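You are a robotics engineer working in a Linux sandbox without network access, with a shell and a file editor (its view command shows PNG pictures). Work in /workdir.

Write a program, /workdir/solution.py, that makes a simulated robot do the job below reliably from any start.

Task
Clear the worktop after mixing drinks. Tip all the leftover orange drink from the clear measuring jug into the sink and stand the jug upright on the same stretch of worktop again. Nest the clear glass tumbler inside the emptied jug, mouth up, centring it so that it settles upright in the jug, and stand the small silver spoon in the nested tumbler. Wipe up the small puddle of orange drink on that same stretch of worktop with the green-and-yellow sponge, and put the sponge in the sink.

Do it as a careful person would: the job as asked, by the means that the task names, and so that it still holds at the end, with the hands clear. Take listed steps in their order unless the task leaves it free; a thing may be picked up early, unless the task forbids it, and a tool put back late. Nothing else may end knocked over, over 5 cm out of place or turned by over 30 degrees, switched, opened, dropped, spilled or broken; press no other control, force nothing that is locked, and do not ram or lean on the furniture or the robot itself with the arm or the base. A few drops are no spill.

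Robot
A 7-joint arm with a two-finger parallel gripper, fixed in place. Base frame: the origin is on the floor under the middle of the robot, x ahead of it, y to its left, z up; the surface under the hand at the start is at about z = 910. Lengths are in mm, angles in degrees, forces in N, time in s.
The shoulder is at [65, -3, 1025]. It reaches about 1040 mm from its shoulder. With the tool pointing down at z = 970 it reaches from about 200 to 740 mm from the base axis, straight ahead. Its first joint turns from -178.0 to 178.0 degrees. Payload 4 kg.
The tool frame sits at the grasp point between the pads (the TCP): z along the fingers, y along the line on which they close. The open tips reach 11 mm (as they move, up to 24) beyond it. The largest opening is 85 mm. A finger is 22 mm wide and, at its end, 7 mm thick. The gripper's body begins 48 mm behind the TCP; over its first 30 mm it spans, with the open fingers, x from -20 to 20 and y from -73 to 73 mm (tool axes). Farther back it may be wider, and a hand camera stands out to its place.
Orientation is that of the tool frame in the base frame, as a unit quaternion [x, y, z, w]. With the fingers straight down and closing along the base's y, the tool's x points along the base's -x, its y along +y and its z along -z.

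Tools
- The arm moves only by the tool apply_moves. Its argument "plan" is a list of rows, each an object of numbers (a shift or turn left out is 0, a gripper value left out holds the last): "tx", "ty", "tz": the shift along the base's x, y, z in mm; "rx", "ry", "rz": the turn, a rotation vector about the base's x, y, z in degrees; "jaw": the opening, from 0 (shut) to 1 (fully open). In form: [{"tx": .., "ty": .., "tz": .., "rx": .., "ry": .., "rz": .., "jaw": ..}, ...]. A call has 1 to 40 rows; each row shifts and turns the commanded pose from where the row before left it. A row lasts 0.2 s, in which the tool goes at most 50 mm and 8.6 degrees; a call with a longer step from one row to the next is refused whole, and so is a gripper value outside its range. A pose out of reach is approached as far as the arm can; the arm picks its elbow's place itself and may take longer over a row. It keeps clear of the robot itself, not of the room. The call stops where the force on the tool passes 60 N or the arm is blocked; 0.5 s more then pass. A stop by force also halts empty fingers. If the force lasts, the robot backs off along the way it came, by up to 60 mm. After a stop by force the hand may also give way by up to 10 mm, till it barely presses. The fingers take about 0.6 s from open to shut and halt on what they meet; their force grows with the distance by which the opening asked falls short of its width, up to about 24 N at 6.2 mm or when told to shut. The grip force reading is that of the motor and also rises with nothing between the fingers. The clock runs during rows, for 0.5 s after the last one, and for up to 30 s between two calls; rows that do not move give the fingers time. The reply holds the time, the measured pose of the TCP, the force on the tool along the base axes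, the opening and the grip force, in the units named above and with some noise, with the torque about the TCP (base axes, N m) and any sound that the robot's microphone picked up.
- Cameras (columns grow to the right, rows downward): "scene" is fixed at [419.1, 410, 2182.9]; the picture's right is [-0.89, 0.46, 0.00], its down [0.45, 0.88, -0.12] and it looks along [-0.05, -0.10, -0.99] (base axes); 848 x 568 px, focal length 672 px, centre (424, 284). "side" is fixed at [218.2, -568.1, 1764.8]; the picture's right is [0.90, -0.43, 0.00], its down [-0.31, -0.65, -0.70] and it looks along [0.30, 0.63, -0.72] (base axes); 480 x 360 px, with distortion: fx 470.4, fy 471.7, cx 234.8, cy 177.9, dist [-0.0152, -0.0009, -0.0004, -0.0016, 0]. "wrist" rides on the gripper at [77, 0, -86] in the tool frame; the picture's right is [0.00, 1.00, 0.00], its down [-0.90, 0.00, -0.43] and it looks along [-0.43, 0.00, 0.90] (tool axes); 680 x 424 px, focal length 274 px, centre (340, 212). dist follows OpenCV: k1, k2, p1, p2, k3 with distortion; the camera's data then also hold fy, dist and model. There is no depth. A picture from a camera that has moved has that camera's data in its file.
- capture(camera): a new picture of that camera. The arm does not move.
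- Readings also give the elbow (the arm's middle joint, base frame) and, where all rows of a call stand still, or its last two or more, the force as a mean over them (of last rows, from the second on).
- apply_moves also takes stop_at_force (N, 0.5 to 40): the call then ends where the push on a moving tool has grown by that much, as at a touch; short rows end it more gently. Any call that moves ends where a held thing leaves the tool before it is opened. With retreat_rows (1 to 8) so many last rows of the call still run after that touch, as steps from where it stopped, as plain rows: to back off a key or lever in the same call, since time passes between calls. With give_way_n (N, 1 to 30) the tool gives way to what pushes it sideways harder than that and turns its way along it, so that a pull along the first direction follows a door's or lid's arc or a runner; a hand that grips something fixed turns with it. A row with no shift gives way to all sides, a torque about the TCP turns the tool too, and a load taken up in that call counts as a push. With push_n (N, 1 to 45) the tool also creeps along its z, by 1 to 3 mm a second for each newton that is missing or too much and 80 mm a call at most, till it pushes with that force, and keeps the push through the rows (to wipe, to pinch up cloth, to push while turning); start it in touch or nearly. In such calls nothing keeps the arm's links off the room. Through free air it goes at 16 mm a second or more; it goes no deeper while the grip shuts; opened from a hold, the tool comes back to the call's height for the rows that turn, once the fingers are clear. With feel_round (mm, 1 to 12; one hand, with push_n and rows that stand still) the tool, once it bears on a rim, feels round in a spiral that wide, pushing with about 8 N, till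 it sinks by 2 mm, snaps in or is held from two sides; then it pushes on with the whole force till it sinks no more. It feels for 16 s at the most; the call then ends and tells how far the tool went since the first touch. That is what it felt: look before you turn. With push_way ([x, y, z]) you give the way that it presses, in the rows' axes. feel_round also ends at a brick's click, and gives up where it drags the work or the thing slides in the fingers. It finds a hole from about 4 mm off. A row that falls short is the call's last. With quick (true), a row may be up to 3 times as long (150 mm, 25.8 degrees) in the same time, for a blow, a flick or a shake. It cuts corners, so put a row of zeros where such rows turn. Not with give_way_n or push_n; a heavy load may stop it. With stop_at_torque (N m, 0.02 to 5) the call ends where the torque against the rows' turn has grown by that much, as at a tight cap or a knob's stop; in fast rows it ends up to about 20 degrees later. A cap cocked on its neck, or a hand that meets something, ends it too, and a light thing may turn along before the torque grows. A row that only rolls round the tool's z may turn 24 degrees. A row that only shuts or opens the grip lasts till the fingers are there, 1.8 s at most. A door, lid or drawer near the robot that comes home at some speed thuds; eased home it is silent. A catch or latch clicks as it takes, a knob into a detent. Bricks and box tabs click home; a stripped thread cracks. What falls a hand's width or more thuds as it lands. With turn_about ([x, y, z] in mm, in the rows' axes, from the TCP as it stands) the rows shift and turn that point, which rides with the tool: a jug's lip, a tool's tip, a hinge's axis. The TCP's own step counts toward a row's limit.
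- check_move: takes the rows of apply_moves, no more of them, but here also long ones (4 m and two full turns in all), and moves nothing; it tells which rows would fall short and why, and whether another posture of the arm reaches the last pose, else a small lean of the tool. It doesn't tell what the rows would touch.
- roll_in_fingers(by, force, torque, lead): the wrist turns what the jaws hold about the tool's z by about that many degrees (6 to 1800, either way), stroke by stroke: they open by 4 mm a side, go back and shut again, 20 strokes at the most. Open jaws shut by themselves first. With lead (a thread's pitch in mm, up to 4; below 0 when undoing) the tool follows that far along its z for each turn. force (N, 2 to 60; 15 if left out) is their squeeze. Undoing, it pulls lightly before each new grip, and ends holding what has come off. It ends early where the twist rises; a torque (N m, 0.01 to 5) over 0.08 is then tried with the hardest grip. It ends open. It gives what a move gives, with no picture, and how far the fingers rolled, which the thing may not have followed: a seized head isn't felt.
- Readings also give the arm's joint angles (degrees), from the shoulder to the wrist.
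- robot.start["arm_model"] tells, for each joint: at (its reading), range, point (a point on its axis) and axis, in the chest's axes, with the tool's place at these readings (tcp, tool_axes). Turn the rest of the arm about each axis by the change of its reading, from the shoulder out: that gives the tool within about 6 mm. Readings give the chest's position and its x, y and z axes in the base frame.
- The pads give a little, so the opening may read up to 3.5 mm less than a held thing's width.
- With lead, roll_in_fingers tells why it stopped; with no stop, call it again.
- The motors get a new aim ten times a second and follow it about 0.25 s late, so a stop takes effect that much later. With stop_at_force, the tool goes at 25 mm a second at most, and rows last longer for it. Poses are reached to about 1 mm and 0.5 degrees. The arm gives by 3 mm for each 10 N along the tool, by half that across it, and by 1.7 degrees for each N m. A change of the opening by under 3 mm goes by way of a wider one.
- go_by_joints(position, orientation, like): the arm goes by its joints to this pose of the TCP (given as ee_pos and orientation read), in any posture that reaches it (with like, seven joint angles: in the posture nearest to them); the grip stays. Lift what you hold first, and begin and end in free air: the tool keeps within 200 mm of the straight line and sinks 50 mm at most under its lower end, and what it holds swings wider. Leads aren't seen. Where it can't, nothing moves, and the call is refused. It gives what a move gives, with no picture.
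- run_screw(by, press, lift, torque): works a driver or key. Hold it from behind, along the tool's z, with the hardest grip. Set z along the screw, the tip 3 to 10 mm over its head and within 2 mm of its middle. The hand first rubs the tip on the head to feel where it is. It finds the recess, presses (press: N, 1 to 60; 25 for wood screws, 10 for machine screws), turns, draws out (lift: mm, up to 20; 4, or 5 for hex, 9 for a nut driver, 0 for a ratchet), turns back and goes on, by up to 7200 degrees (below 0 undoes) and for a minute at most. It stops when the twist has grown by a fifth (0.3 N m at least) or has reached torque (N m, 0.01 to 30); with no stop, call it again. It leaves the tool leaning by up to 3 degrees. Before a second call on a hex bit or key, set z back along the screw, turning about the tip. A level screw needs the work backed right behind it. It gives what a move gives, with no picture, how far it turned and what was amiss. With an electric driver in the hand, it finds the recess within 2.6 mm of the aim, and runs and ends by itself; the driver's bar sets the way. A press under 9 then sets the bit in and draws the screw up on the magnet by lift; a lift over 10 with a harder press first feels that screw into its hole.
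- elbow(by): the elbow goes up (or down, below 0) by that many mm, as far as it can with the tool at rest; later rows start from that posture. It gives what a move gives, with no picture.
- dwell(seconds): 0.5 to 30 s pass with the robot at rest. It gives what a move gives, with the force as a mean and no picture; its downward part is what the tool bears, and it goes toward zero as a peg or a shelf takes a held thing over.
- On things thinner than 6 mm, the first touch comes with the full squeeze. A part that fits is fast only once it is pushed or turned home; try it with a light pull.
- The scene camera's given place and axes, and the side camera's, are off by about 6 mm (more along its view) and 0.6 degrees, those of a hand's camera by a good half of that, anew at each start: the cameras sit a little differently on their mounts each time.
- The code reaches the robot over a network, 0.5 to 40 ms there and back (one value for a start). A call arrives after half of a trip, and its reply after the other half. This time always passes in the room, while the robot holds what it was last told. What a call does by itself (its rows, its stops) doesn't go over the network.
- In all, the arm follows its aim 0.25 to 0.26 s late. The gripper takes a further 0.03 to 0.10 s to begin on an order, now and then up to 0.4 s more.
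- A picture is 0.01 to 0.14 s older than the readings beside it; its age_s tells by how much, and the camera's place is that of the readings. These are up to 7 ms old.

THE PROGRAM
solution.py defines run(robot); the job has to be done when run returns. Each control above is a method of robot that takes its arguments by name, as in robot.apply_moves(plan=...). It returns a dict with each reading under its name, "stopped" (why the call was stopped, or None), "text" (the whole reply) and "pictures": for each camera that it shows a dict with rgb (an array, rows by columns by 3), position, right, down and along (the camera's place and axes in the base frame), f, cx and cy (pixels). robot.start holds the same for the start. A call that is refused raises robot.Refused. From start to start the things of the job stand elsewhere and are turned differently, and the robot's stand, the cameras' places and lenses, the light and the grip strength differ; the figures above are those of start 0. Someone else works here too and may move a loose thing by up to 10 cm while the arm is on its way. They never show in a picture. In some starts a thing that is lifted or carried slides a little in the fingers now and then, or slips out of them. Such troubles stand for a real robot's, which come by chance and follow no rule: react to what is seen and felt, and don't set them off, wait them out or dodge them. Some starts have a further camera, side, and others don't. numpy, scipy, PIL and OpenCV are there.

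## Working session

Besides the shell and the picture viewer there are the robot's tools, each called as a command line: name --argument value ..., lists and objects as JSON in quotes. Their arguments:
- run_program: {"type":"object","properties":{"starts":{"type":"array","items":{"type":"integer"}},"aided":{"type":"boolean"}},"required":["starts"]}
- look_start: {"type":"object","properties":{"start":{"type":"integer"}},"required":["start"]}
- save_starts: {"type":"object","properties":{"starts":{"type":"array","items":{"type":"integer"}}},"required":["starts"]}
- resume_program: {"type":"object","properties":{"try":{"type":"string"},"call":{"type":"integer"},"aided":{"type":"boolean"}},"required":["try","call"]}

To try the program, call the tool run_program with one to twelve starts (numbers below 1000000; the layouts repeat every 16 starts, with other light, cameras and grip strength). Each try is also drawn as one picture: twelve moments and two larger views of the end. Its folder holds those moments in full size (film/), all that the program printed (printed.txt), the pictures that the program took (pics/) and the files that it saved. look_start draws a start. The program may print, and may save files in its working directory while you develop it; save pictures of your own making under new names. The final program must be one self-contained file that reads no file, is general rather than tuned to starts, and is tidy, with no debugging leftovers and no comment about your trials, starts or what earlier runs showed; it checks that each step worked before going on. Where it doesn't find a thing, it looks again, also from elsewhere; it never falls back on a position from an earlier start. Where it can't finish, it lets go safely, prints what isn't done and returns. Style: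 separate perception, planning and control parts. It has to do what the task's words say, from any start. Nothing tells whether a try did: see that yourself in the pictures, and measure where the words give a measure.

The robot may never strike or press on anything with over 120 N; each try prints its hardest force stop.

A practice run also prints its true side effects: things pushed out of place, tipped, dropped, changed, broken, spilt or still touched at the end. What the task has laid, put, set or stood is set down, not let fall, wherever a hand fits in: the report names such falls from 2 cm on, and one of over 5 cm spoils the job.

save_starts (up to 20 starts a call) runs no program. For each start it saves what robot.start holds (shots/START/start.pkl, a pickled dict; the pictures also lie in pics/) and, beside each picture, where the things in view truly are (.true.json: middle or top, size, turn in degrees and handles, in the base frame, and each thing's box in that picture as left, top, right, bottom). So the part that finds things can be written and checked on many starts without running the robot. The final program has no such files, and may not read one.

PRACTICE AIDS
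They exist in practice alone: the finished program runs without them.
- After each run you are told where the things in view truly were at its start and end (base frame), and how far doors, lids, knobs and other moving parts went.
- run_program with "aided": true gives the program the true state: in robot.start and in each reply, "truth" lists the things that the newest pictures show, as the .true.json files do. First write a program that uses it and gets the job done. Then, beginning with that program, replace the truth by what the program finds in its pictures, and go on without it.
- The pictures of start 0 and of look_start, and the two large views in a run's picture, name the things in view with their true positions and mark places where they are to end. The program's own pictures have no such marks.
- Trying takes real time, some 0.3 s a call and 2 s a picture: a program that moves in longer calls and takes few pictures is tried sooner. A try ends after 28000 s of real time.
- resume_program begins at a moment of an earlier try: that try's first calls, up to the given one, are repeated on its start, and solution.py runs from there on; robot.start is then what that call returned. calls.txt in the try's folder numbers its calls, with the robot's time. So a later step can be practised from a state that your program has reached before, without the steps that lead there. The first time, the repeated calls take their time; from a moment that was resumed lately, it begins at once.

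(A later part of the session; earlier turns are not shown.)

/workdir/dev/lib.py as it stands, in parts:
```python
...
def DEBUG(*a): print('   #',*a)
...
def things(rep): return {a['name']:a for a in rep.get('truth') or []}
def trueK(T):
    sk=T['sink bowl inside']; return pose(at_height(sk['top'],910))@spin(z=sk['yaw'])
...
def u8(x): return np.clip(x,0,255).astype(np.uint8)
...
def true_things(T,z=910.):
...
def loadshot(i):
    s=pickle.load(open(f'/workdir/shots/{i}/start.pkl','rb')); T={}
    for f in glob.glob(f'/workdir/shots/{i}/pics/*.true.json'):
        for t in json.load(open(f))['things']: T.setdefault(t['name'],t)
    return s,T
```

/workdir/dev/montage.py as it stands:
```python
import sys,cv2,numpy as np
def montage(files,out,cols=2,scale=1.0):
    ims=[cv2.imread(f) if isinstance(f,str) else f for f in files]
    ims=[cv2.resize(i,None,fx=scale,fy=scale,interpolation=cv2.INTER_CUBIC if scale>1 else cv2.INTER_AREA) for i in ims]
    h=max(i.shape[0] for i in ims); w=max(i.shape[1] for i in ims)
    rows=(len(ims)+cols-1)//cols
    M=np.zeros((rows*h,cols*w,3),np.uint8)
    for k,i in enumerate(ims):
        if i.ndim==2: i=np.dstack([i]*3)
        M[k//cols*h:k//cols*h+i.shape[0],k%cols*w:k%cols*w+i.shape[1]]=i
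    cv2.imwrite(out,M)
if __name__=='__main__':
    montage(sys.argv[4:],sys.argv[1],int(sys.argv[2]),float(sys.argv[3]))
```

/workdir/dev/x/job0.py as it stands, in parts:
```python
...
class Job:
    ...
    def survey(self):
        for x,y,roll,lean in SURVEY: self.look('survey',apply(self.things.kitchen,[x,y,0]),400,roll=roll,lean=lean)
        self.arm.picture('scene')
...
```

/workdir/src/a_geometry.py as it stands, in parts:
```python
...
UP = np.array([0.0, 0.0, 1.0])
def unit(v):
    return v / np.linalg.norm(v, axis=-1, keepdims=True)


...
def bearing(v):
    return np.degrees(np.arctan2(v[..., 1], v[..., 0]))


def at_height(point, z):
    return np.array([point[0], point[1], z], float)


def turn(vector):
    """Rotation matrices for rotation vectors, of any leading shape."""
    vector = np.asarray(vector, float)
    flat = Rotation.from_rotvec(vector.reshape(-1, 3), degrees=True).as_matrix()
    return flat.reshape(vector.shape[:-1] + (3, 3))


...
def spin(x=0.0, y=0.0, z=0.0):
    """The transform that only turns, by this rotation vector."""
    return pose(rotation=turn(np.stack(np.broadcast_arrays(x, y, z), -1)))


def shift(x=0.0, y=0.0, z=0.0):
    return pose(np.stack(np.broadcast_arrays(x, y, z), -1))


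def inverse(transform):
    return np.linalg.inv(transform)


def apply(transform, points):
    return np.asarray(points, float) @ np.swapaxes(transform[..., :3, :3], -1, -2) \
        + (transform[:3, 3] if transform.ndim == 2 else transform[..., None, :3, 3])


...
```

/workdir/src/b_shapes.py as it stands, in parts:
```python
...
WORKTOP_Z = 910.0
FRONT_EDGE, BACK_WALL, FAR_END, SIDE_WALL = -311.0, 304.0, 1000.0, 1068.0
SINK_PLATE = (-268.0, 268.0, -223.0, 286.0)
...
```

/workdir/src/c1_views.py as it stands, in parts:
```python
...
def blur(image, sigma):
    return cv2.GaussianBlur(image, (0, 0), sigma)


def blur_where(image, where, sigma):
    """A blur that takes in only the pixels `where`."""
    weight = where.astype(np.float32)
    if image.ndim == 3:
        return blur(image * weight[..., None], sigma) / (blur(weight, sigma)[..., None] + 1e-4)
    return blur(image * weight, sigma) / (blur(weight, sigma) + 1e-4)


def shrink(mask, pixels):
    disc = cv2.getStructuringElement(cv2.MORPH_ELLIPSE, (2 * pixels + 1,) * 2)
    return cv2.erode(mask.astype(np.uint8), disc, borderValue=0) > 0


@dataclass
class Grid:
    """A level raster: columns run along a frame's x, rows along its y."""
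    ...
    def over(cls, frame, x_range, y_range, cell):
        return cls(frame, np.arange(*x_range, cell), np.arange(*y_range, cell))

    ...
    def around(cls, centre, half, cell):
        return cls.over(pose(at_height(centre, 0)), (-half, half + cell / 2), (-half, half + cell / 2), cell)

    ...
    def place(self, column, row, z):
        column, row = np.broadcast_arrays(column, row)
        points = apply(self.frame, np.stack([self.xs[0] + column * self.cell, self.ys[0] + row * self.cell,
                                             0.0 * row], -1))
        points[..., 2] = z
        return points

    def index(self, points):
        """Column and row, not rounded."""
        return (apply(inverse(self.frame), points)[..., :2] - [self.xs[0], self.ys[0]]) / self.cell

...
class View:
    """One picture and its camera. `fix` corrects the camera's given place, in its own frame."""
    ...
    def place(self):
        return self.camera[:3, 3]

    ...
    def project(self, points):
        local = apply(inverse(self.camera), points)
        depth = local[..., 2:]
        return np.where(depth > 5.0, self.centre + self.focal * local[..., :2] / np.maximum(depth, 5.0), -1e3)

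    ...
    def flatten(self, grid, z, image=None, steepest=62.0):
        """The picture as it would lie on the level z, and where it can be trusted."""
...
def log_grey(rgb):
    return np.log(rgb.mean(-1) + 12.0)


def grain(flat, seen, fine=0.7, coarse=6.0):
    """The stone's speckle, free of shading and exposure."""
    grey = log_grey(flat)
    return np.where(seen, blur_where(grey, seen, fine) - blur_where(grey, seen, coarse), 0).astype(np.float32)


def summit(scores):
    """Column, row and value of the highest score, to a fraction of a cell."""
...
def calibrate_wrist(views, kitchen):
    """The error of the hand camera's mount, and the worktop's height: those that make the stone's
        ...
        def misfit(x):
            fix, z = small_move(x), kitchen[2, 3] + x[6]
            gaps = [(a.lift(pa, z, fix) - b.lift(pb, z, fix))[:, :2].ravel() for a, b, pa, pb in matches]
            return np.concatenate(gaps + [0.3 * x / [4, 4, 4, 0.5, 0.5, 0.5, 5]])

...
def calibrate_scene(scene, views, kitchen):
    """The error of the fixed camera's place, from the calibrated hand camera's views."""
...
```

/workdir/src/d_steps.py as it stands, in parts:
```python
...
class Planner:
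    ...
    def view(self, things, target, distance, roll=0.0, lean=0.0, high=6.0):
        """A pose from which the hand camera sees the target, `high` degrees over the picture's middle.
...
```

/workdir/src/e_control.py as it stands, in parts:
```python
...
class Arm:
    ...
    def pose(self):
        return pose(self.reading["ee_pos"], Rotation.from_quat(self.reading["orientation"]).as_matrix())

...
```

View /workdir/view/a.png

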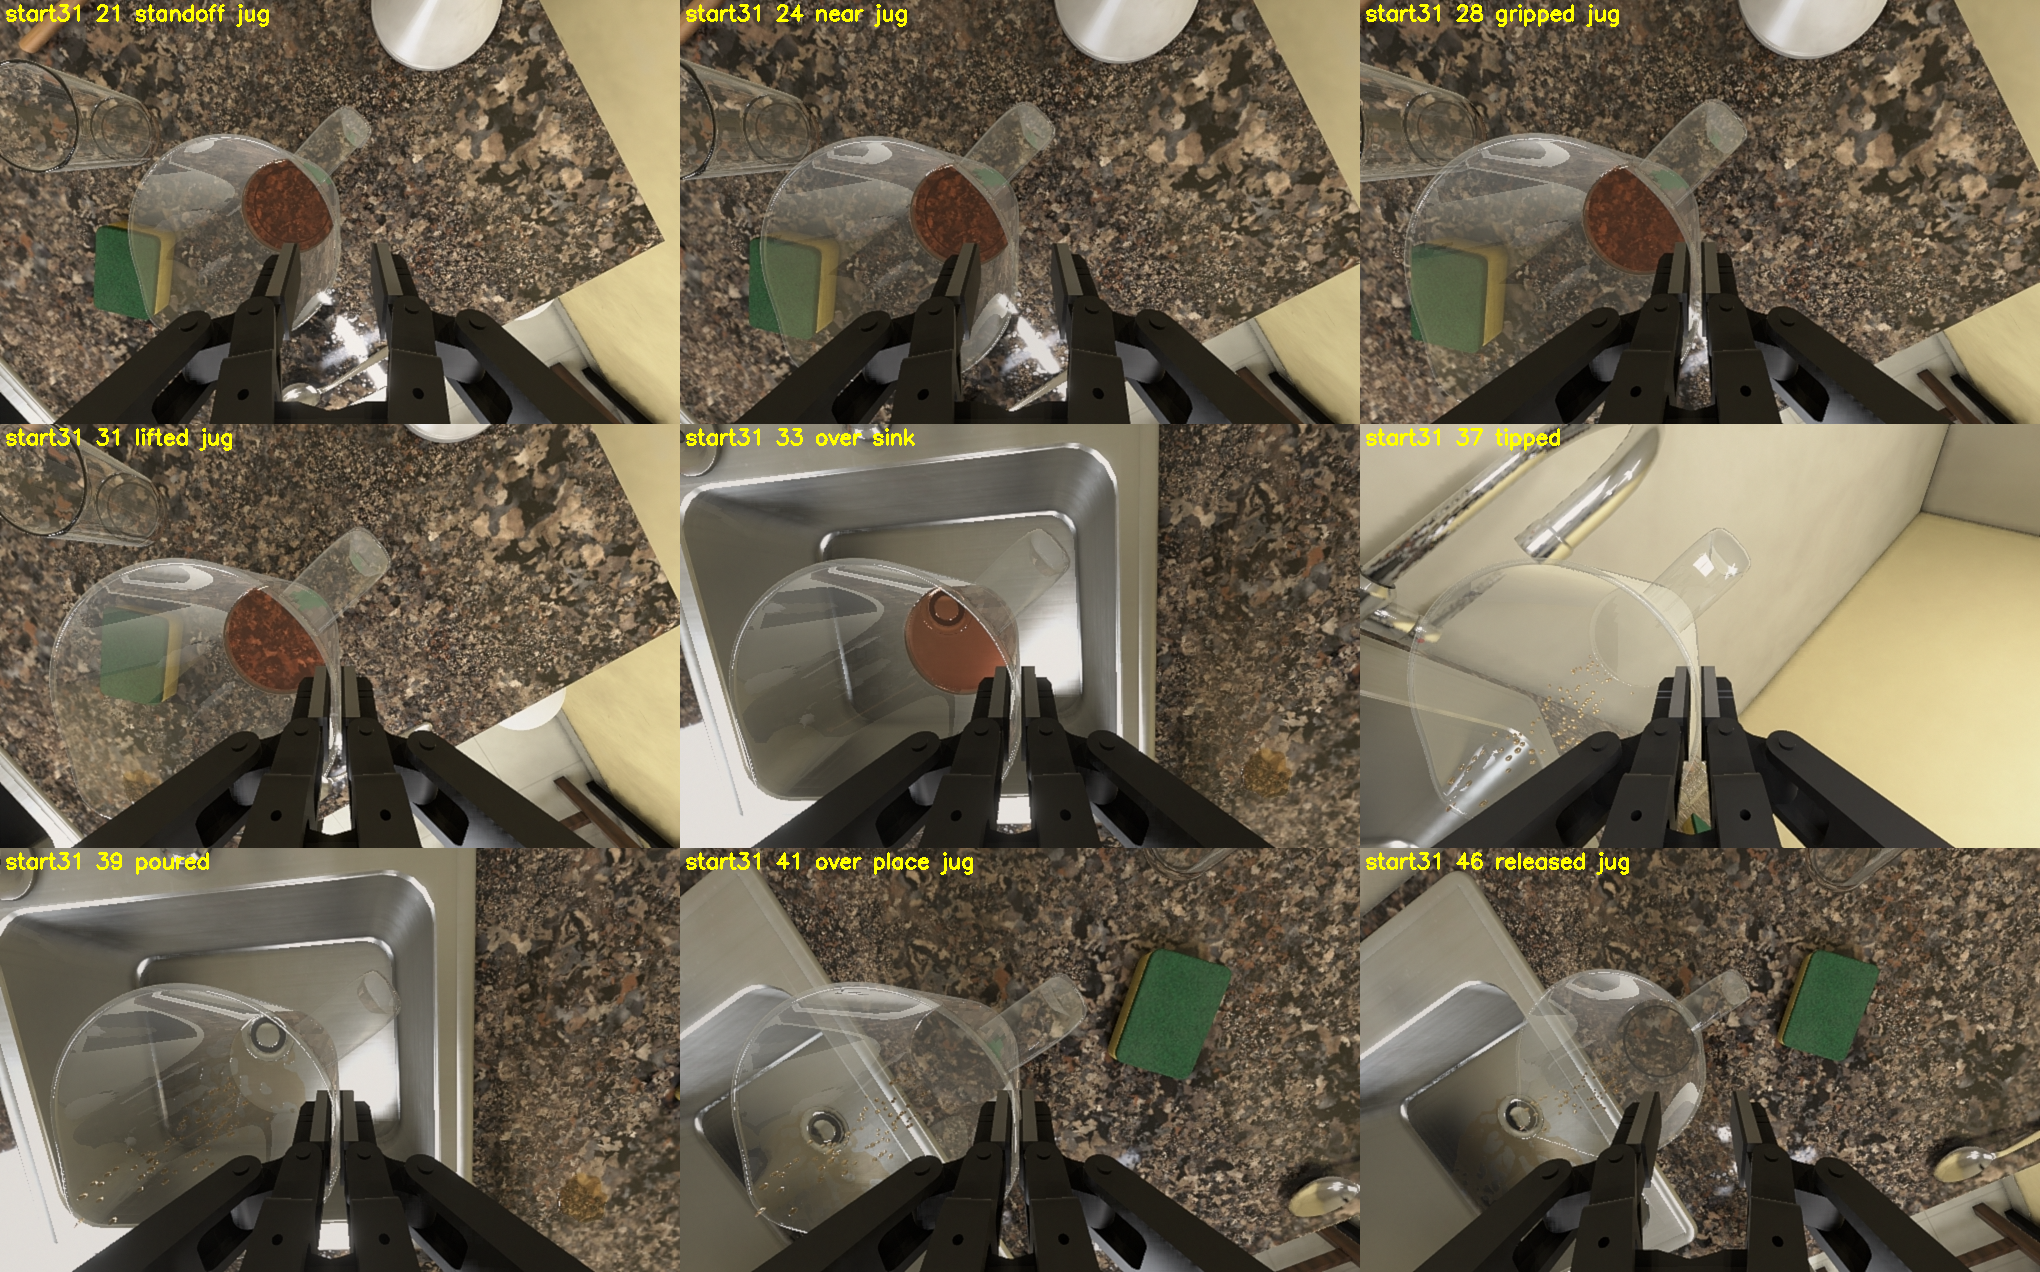

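View /workdir/view/b.png

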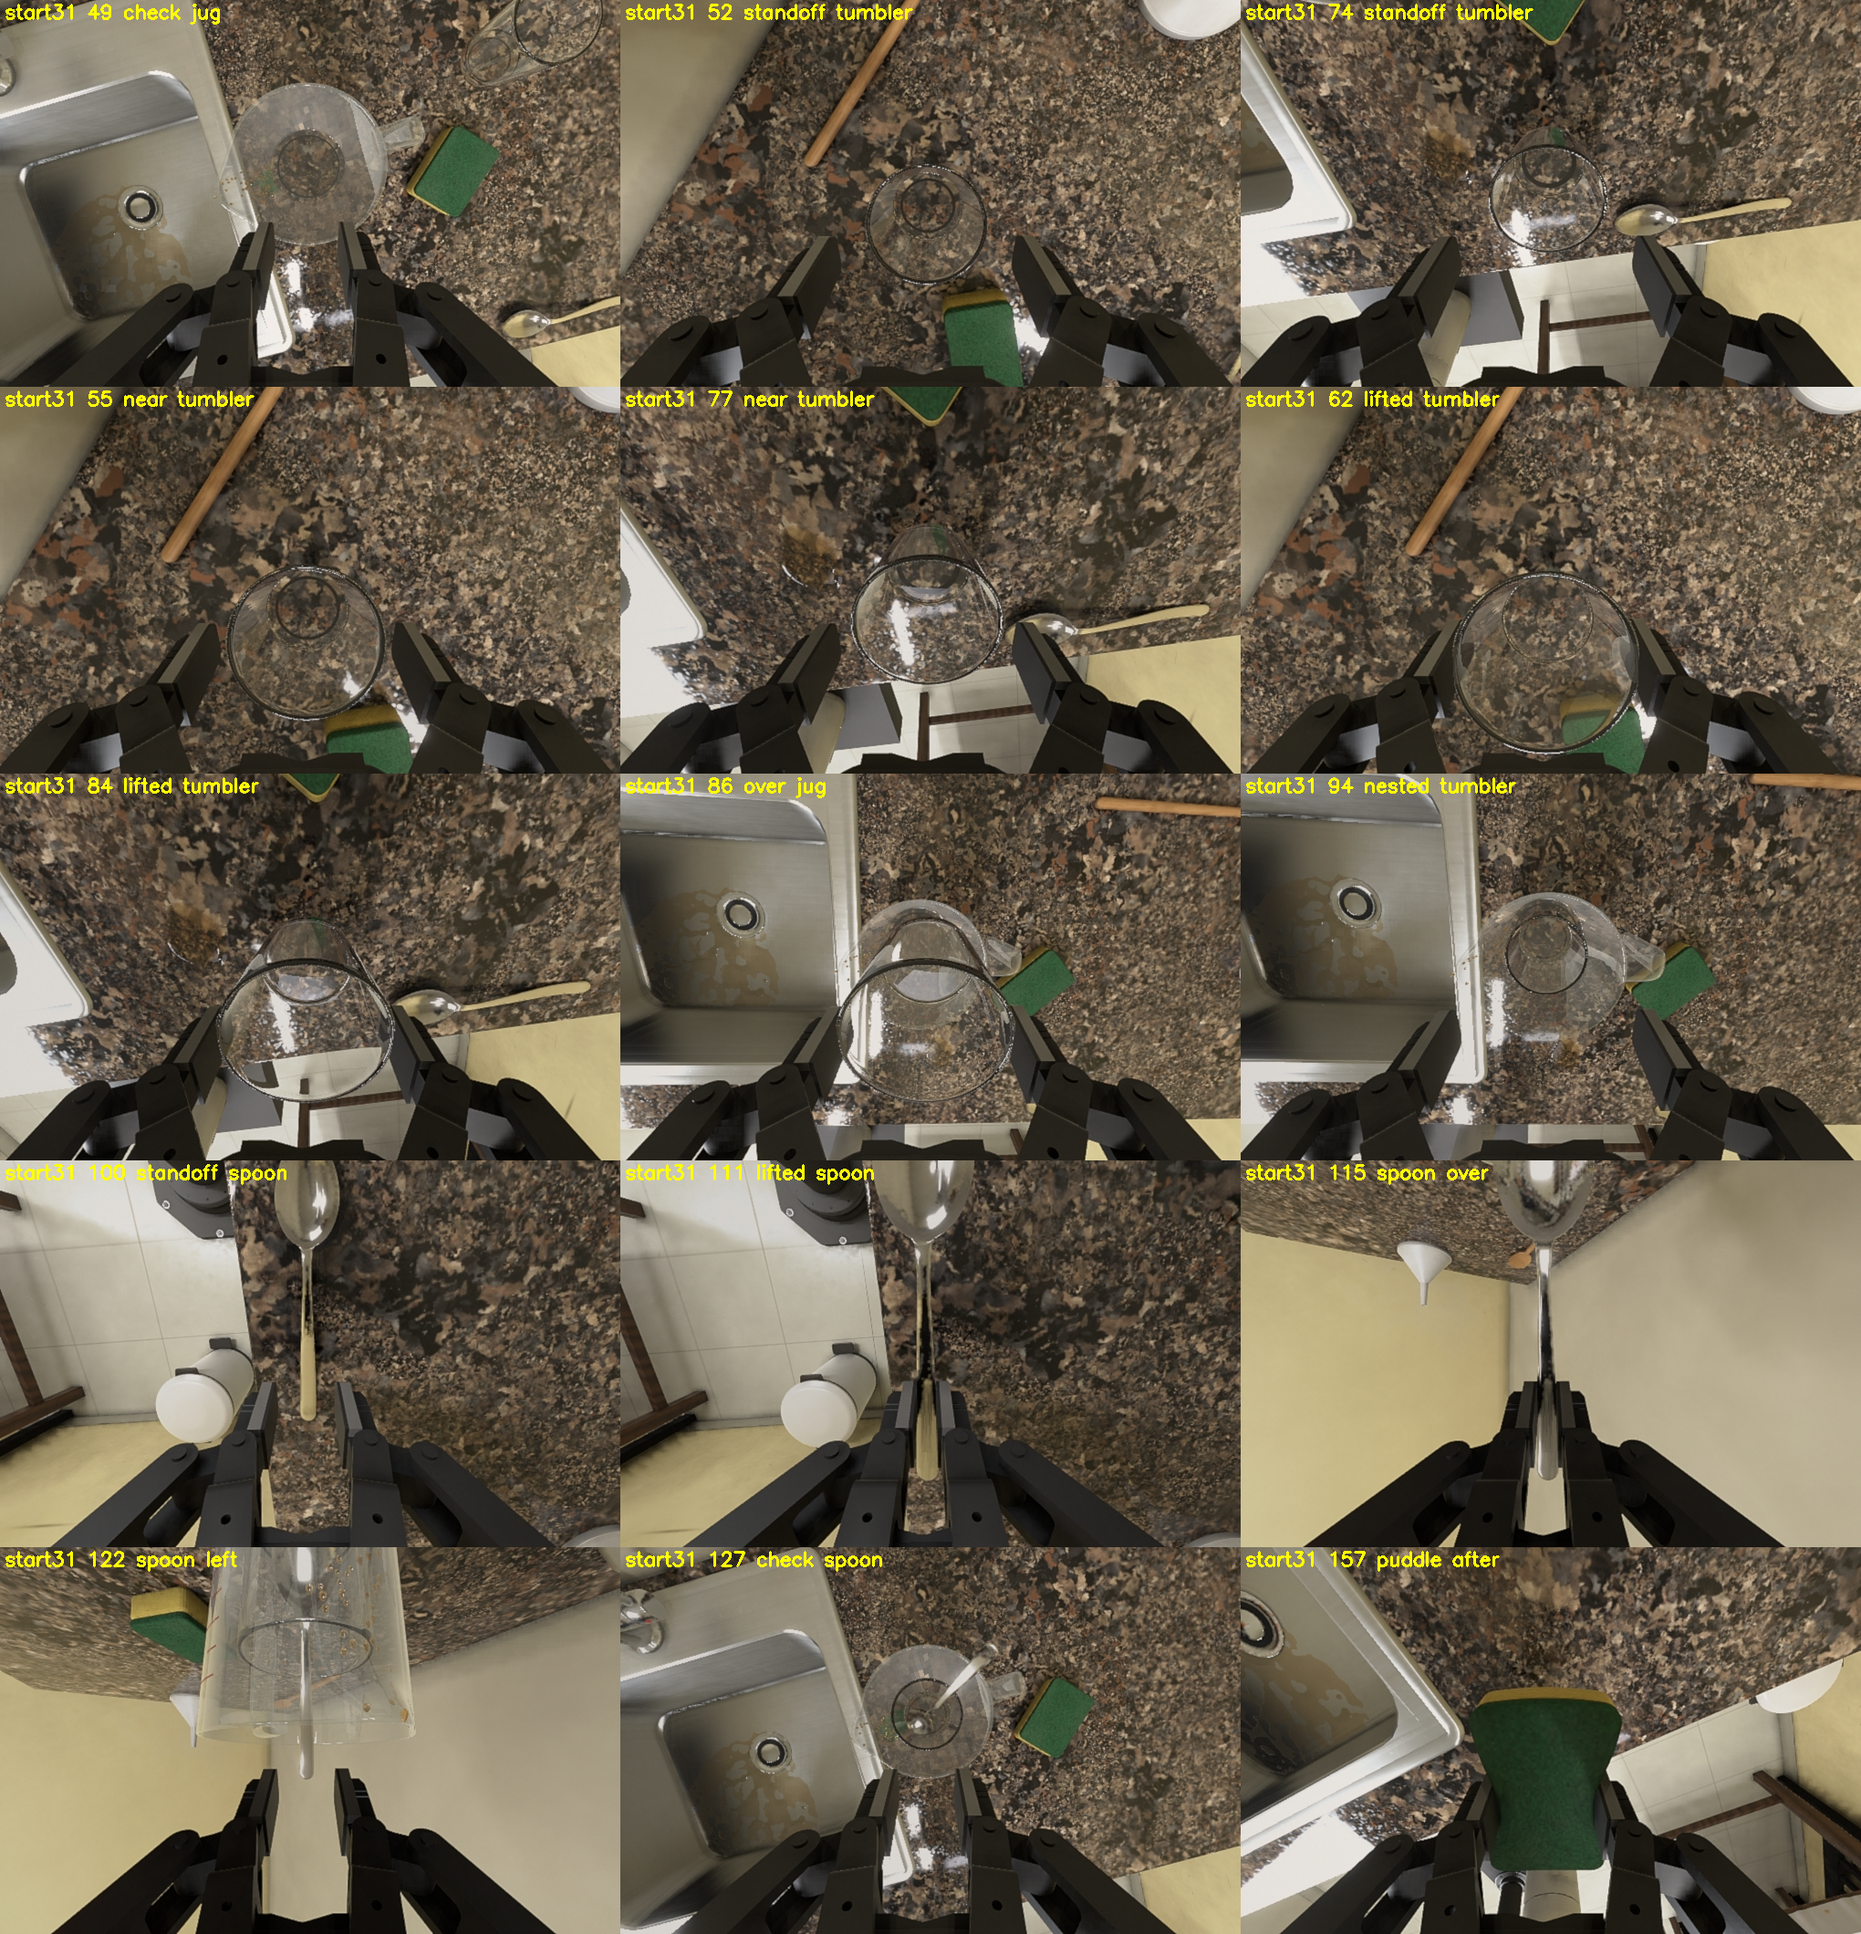

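```bash
cd /workdir && cat > src/c2_worktop.py <<'E'


def stone(flat, seen, cell):
    """From -1 to 1: how much each spot of a flattened picture looks like the speckled stone."""
    speckle = np.abs(grain(flat, seen, 0.6, 7.0 / cell))
    speckle = cv2.medianBlur(np.clip(speckle * 800.0, 0, 255).astype(np.uint8), 2 * int(7.0 / cell) + 1) / 800.0
    return np.where(seen, np.clip((speckle - 0.05) / 0.025, -1.0, 1.0), 0.0).astype(np.float32)


def worktop_plan(x, y):
    """1 where the stone lies in the kitchen frame, -1 on the sink and around the worktop."""
    top = (x < FAR_END) & (y > FRONT_EDGE) & (y < BACK_WALL)
    sink = (x > SINK_PLATE[0]) & (x < SINK_PLATE[1]) & (y > SINK_PLATE[2]) & (y < SINK_PLATE[3])
    near = (x > SINK_PLATE[0] - 100.0) & (x < FAR_END + 70.0) & (y > FRONT_EDGE - 70.0) & (y < BACK_WALL + 70.0)
    return np.where(top & ~sink, 1.0, -1.0).astype(np.float32) * near


def find_kitchen(views):
    """The kitchen frame, from where the views show stone; None if no such worktop is in them."""
    grid = Grid.around((0.0, 0.0), 1500.0, 2.5)
    look = sum(stone(*view.flatten(grid, WORKTOP_Z), grid.cell) for view in views).clip(-1, 1)
    coarse = cv2.resize(look[:-1, :-1], None, fx=0.2, fy=0.2, interpolation=cv2.INTER_AREA)
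    middle, window = shift(x=350.0), Grid.around((0.0, 0.0), 825.0, 12.5).points(0.0)
    padded, found = np.pad(coarse, len(window) // 2), []
    for yaw in np.arange(0.0, 360.0, 3.0):
        plan = worktop_plan(*np.moveaxis(apply(middle @ spin(z=-yaw), window), -1, 0)[:2])
        column, row, score = summit(cv2.matchTemplate(padded, plan, cv2.TM_CCORR))
        found.append((score / np.abs(plan).sum(),
                      pose(grid.place(5 * column + 2, 5 * row + 2, WORKTOP_Z)) @ spin(z=yaw) @ inverse(middle)))
    score, kitchen = max(found, key=lambda pair: pair[0])
    DEBUG('kitchen', round(score, 2))
    return align_kitchen(views, kitchen) if score > 0.35 else None


def align_kitchen(views, kitchen):
    """Moves the kitchen frame till the worktop's and the sink's edges lie on those in the views."""
    left, right, front, back = SINK_PLATE
    edges = [((left, FRONT_EDGE), (FAR_END, FRONT_EDGE)), ((FAR_END, FRONT_EDGE), (FAR_END, BACK_WALL)),
             ((FAR_END, BACK_WALL), (right, BACK_WALL)), ((right, back), (right, front)), ((right, front), (left, front))]
    points, inward = [], []
    for a, b in edges:
        line = np.linspace((*a, 0.0), (*b, 0.0), int(np.hypot(*np.subtract(b, a)) / 6.0))[4:-4]
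        points.append(line)
        inward.append(np.broadcast_to(np.cross(UP, unit(line[-1] - line[0])), line.shape))
    points, inward = np.concatenate(points), np.concatenate(inward)
    grid = Grid.over(kitchen, (left - 60.0, FAR_END + 60.0), (FRONT_EDGE - 60.0, BACK_WALL + 60.0), 2.0)
    layers = [view.flatten(grid, kitchen[2, 3]) for view in views]
    for width in (16.0, 6.0, 2.5):
        greys = [np.where(shrink(seen, 3), blur(log_grey(flat), 0.5 * width / grid.cell), np.nan) for flat, seen in layers]

        def contrast(kitchens):
            sides = [grid.index(apply(kitchens, points + side * width * inward)) for side in (-1, 1)]
            return sum(np.nansum(np.clip(sample(grey, sides[0]) - sample(grey, sides[1]), 0.0, 0.6), -1) for grey in greys)

        kitchen = climb(contrast, kitchen @ shift(x=350.0), [width / 2, width / 2, 0, 0, 0, width / 12], about=shift(x=-350.0))[0]
    return kitchen
E
python3 - <<'E'
import re
p='/workdir/src/c1_views.py'; s=open(p).read()
s=s.replace('''@dataclass
class Grid:''','''def sample(image, pixels, outside=np.nan):
    """The image at pixels of any leading shape."""
    flat = np.asarray(pixels, np.float32).reshape(-1, pixels.shape[-2], 2)
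    parts = [cv2.remap(image, flat[first:first + 30000], None, cv2.INTER_LINEAR, borderValue=(outside,) * 4)
             for first in range(0, len(flat), 30000)]
    return np.concatenate(parts).reshape(pixels.shape[:-1] + image.shape[2:])


def climb(score, start, steps, about=np.eye(4), reach=2, rounds=3):
    """The pose near `start` that scores best, and its score. `steps` are the first strides along
    and about the pose's own axes; those that are 0 stay as they are."""
    strides = np.array(list(itertools.product(*[np.arange(-reach, reach + 1) * step if step else [0.0] for step in steps])))
    for _ in range(rounds):
        poses = start @ pose(strides[:, :3], turn(strides[:, 3:]))
        scores = score(poses @ about)
        start, strides = poses[np.argmax(scores)], strides / 2.5
    return start @ about, float(scores.max())


@dataclass
class Grid:''')
open(p,'w').write(s)
E
cat > dev/k1.py <<'E'
from lib import *
for i in range(16):
    s,T=loadshot(i); t=time.time(); v=View(s['pictures']['scene']); K=find_kitchen([v]); e=inverse(trueK(T))@K
    print(i,apply(e,[350,0,0])-[350,0,0],'%.2f'%bearing(e[:3,0]),'t%.1f'%(time.time()-t))
E
python3 dev/k1.py
```

```text
   # kitchen 0.58
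0 [ 0.  -7.9  0. ] -0.13 t0.7
   # kitchen 0.64
1 [-5.8 -0.7  0. ] 0.74 t0.5
   # kitchen 0.56
2 [-4.7 -1.5  0. ] -0.36 t0.6
   # kitchen 0.53
3 [  6.4 -22.5   0. ] -0.05 t0.6
   # kitchen 0.54
4 [8.1 1.7 0. ] 0.74 t0.6
   # kitchen 0.56
5 [  9.1 -24.    0. ] 0.10 t0.5
   # kitchen 0.62
6 [ 8.1 -5.7  0. ] 1.01 t0.5
   # kitchen 0.63
7 [ -3.  -12.5   0. ] 0.51 t0.5
   # kitchen 0.58
8 [-20.   -1.3   0. ] 0.70 t0.6
   # kitchen 0.53
9 [-4.6  4.8  0. ] -0.14 t0.7
   # kitchen 0.53
10 [ 5.5 -1.3  0. ] -0.07 t0.7
   # kitchen 0.54
11 [-1.8 14.4  0. ] 0.09 t0.6
   # kitchen 0.53
12 [ -2.1 -17.9   0. ] 0.60 t0.5
   # kitchen 0.48
13 [  8.6 -14.4   0. ] -0.52 t0.5
   # kitchen 0.56
14 [-11.5  -8.    0. ] 0.27 t0.5
   # kitchen 0.5
15 [ 1.2 -6.4  0. ] 0.10 t0.6
```

```bash
cd /workdir && sed -i 's|0.3 \* x / \[4, 4, 4, 0.5, 0.5, 0.5, 5\]|0.3 * x / [4, 4, 4, 0.5, 0.5, 0.5, 2]|' src/c1_views.py && cat >> dev/lib.py <<'E'
class Rec: pass
def load(run,recal=False):
    d=sorted(glob.glob(f'/workdir/runs/*{run}/log.pkl'))[-1]; L=pickle.load(open(d,'rb')); R=Rec(); R.L=L; R.V=[]; R.S=[]; R.name=run; w=85; T={}; tool=None
    for i,(n,k,r) in enumerate(L):
        w=r.get('grip_width',w); T={**T,**things(r)}
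        if 'ee_pos' in r: tool=pose(r['ee_pos'],Rotation.from_quat(r['orientation']).as_matrix())
        for c,p in r.get('pictures',{}).items():
            if c=='side': continue
            v=View(p,min(w,85) if c=='wrist' else None); v.T=T; v.call=i; v.opening=w; v.tag=k.get('tag',''); v.tool=tool; v.pic=p; v.run=run
            (R.V if c=='wrist' else R.S).append(v)
    R.tag=lambda *ts:[v for v in R.V if v.tag in ts]
    R.survey=R.tag('survey')[:6]; c='/tmp/cal_'+d.split('/')[-2]+'.pkl'
    if recal or not os.path.exists(c):
        K=find_kitchen([R.S[0]]); fix,z=calibrate_wrist(R.survey,K); K[2,3]=z; K=align_kitchen(R.survey,K); sf=calibrate_scene(R.S[min(1,len(R.S)-1)],R.survey,K)
        pickle.dump((K,fix,sf),open(c,'wb'))
    R.K,R.fix,R.sfix=pickle.load(open(c,'rb'))
    for k,v in enumerate(R.V):
        n=View(v.pic,min(v.opening,85),R.fix); v.fix=R.fix; v.clear=n.clear
    for v in R.S: v.fix=R.sfix
    return R
RUNS=['start%d'%n for n in (16,17,20,22,24,31)]
def show(ims,name,cols=3,scale=1.0): montage([np.ascontiguousarray(u8(i)[...,::-1]) if i.ndim==3 else cv2.cvtColor(u8(i),cv2.COLOR_GRAY2BGR) for i in ims],f'/workdir/view/{name}.png',cols,scale)
def draw(v,pts,im=None,col=(0,255,255)):
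    im=np.ascontiguousarray(u8(v.rgb)) if im is None else im
    for p in v.project(pts).reshape(-1,2):
        if 0<=p[0]<im.shape[1]-1 and 0<=p[1]<im.shape[0]-1: im[int(round(p[1])),int(round(p[0]))]=col
    return im
E
cat > dev/k2.py <<'E'
from lib import *
for r in RUNS:
    t=time.time(); R=load(r,True); e=inverse(trueK(R.S[0].T))@R.K
    print(r,apply(e,[350,0,0])-[350,0,0],'%.2f'%bearing(e[:3,0]),'t%.1f'%(time.time()-t))
E
python3 dev/k2.py
```

```text
   # kitchen 0.57
   # wrist [-0.7 -5.2 -2.8  0.1 -0.1 -0.1 -0.2] 641 0.12
   # scene [ 2.1  2.  -3.   0.2  0.4 -0.1] 236 0.09
start16 [-0.6 -0.9 -0.2] 0.04 t3.8
   # kitchen 0.49
   # wrist [ 3.7  2.4 -8.6  0.2  0.1  0.1  2.1] 554 0.16
   # scene [-1.8  0.7  4.  -0.  -0.4 -0.1] 212 0.15
start17 [-1.7 -0.2  2.1] -0.13 t3.8
   # kitchen 0.62
   # wrist [-2.4  0.5  2.6  0.   0.2 -0.  -0.1] 574 0.25
   # scene [ 0.4  6.   7.6  0.1 -0.1  0.2] 173 0.18
start20 [-1.   0.2 -0.1] -0.08 t4.0
   # kitchen 0.63
   # wrist [ 2.5 -1.9 -5.5  0.   0.  -0.1  0.1] 609 0.26
   # scene [-8.7  5.   6.3 -0.3  0.3  0.2] 235 0.22
start22 [ 0.3 -0.7  0.1] -0.04 t3.4
   # kitchen 0.57
   # wrist [-1.1  2.3  2.2 -0.1 -0.2 -0.3  0.8] 595 0.19
   # scene [ 3.  -8.4  2.  -0.3  0.3 -0.3] 230 0.18
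start24 [-0.3 -0.7  0.8] 0.05 t3.6
   # kitchen 0.61
   # wrist [ 1.8 -0.3 -1.1  0.1  0.   0.3 -0.2] 621 0.14
   # scene [ 1.7 -0.2  4.  -0.3 -0.1  0.2] 232 0.12
start31 [ 0.4 -1.4 -0.2] -0.03 t4.0
```

```bash
cd /workdir && cat > dev/p1.py <<'E'
from lib import *
ims=[]
for r in RUNS:
    R=load(r); th=true_things(R.survey[-1].T); print(r,[ (n,R.survey[-1].T[n]['centre'][2]) for n in ('tumbler','measuring jug','spoon','sponge')])
    for P,H in ((th.jug,145),(th.tumbler,92)):
        g=Grid.over(pose(at_height(P[:3,3],0),P[:3,:3]),(-110,90),(-80,80),0.6); acc=0; n=0
        for v in R.survey:
            f,s=v.flatten(g,R.K[2,3]+H); l=log_grey(f); l=l-blur_where(l,s,25); acc=acc+l*s; n=n+s
        ims.append(128+300*acc/np.maximum(n,1))
show(ims,'a',4,1.4)
E
python3 dev/p1.py
```

```text
start16 [('tumbler', 956.0), ('measuring jug', 982.0), ('spoon', 919.0), ('sponge', 926.0)]
start17 [('tumbler', 956.0), ('measuring jug', 982.0), ('spoon', 919.0), ('sponge', 926.0)]
start20 [('tumbler', 956.0), ('measuring jug', 982.0), ('spoon', 919.0), ('sponge', 926.0)]
start22 [('tumbler', 956.0), ('measuring jug', 982.0), ('spoon', 919.0), ('sponge', 926.0)]
start24 [('tumbler', 956.0), ('measuring jug', 982.0), ('spoon', 919.0), ('sponge', 926.0)]
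start31 [('tumbler', 956.0), ('measuring jug', 982.0), ('spoon', 919.0), ('sponge', 926.0)]
```

View /workdir/view/a.png

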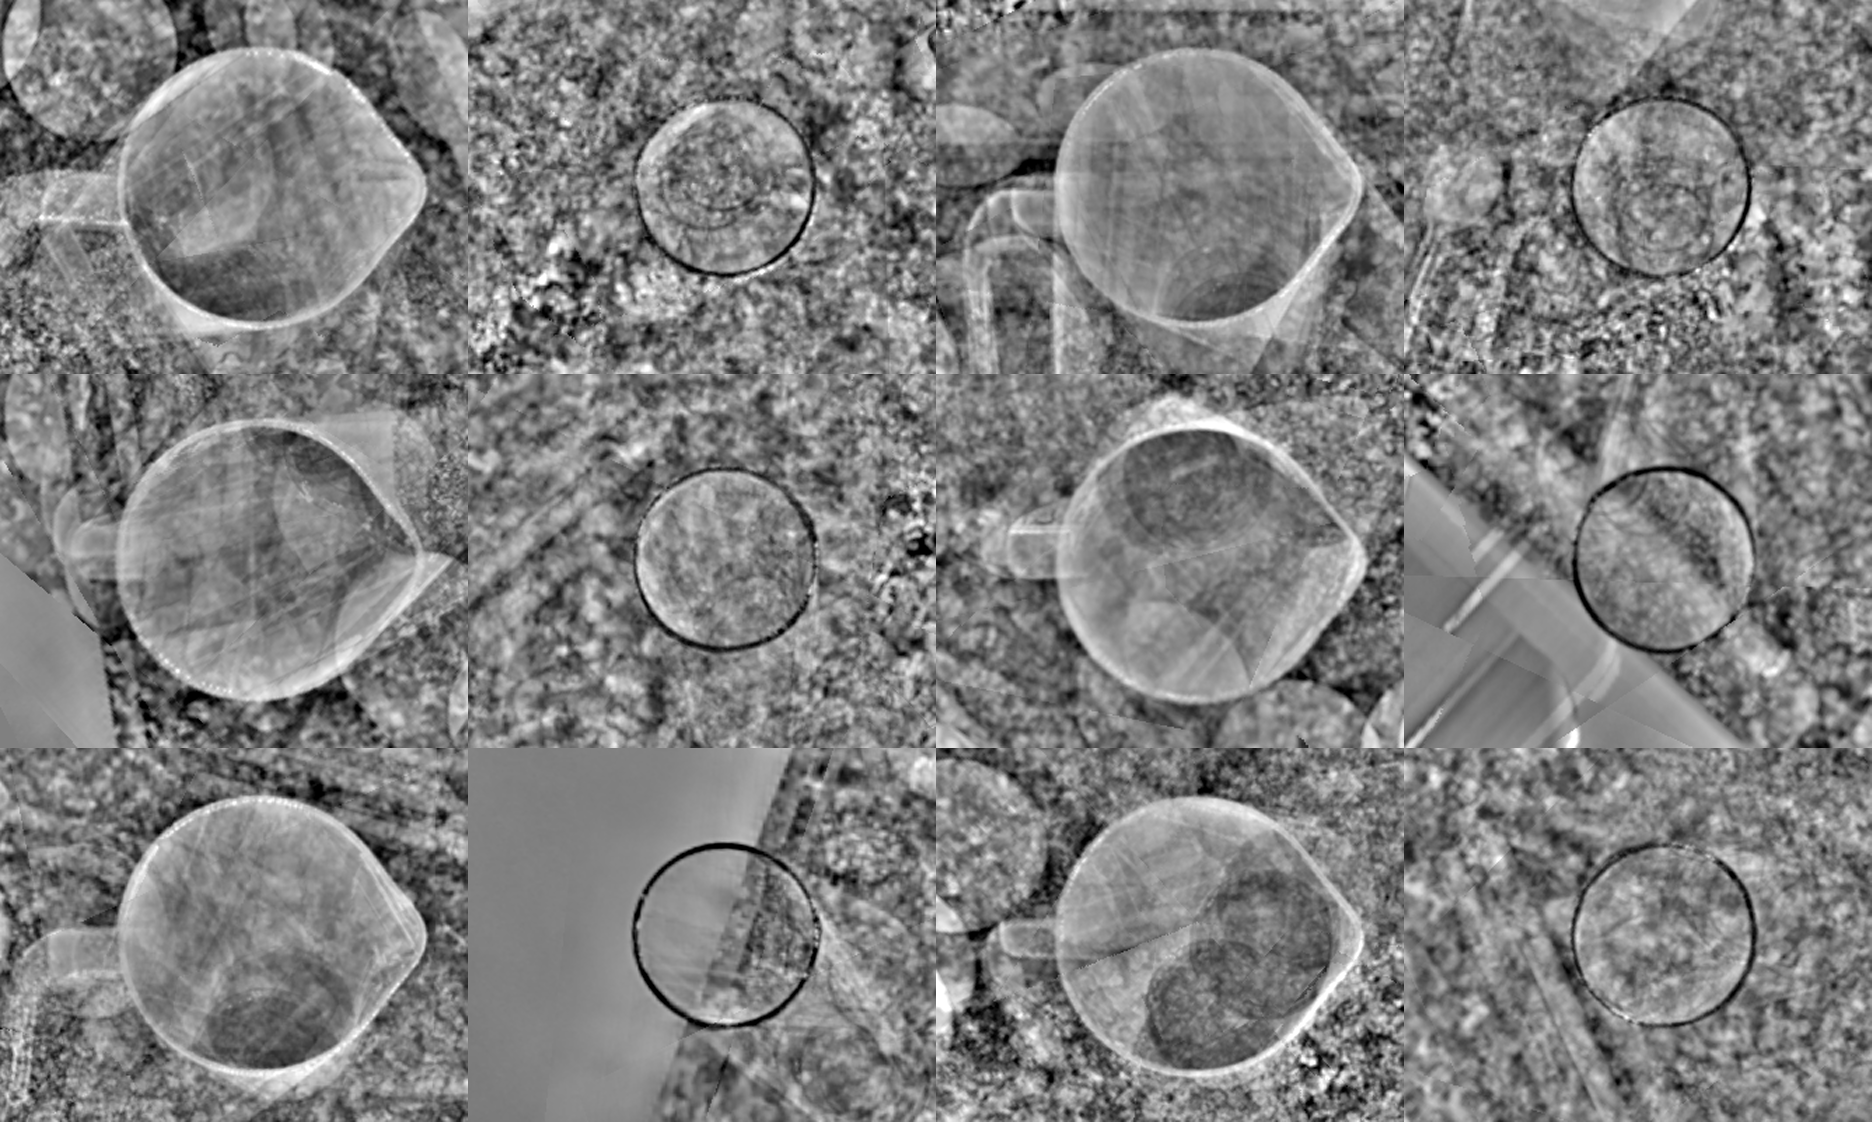

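```bash
cd /workdir && cat > dev/p2.py <<'E'
from lib import *
ims=[]; Rs=[load(r) for r in RUNS]
for R in Rs:
    th=true_things(R.survey[-1].T); P=th.spoon
    g=Grid.over(pose(at_height(P[:3,3],0),P[:3,:3]),(-120,120),(-40,40),0.6); acc=0; n=0; row=[]
    for v in R.survey+R.S[1:2]:
        f,s=v.flatten(g,R.K[2,3]+10)
        if s.mean()>0.5: row.append(f*s[...,None]*1.3)
    row=row[:4]+row[-1:]
    ims+=row+[row[0]*0]*(5-len(row))
show(ims,'a',5,1.0)
E
python3 dev/p2.py
```

```text
(no output)
```

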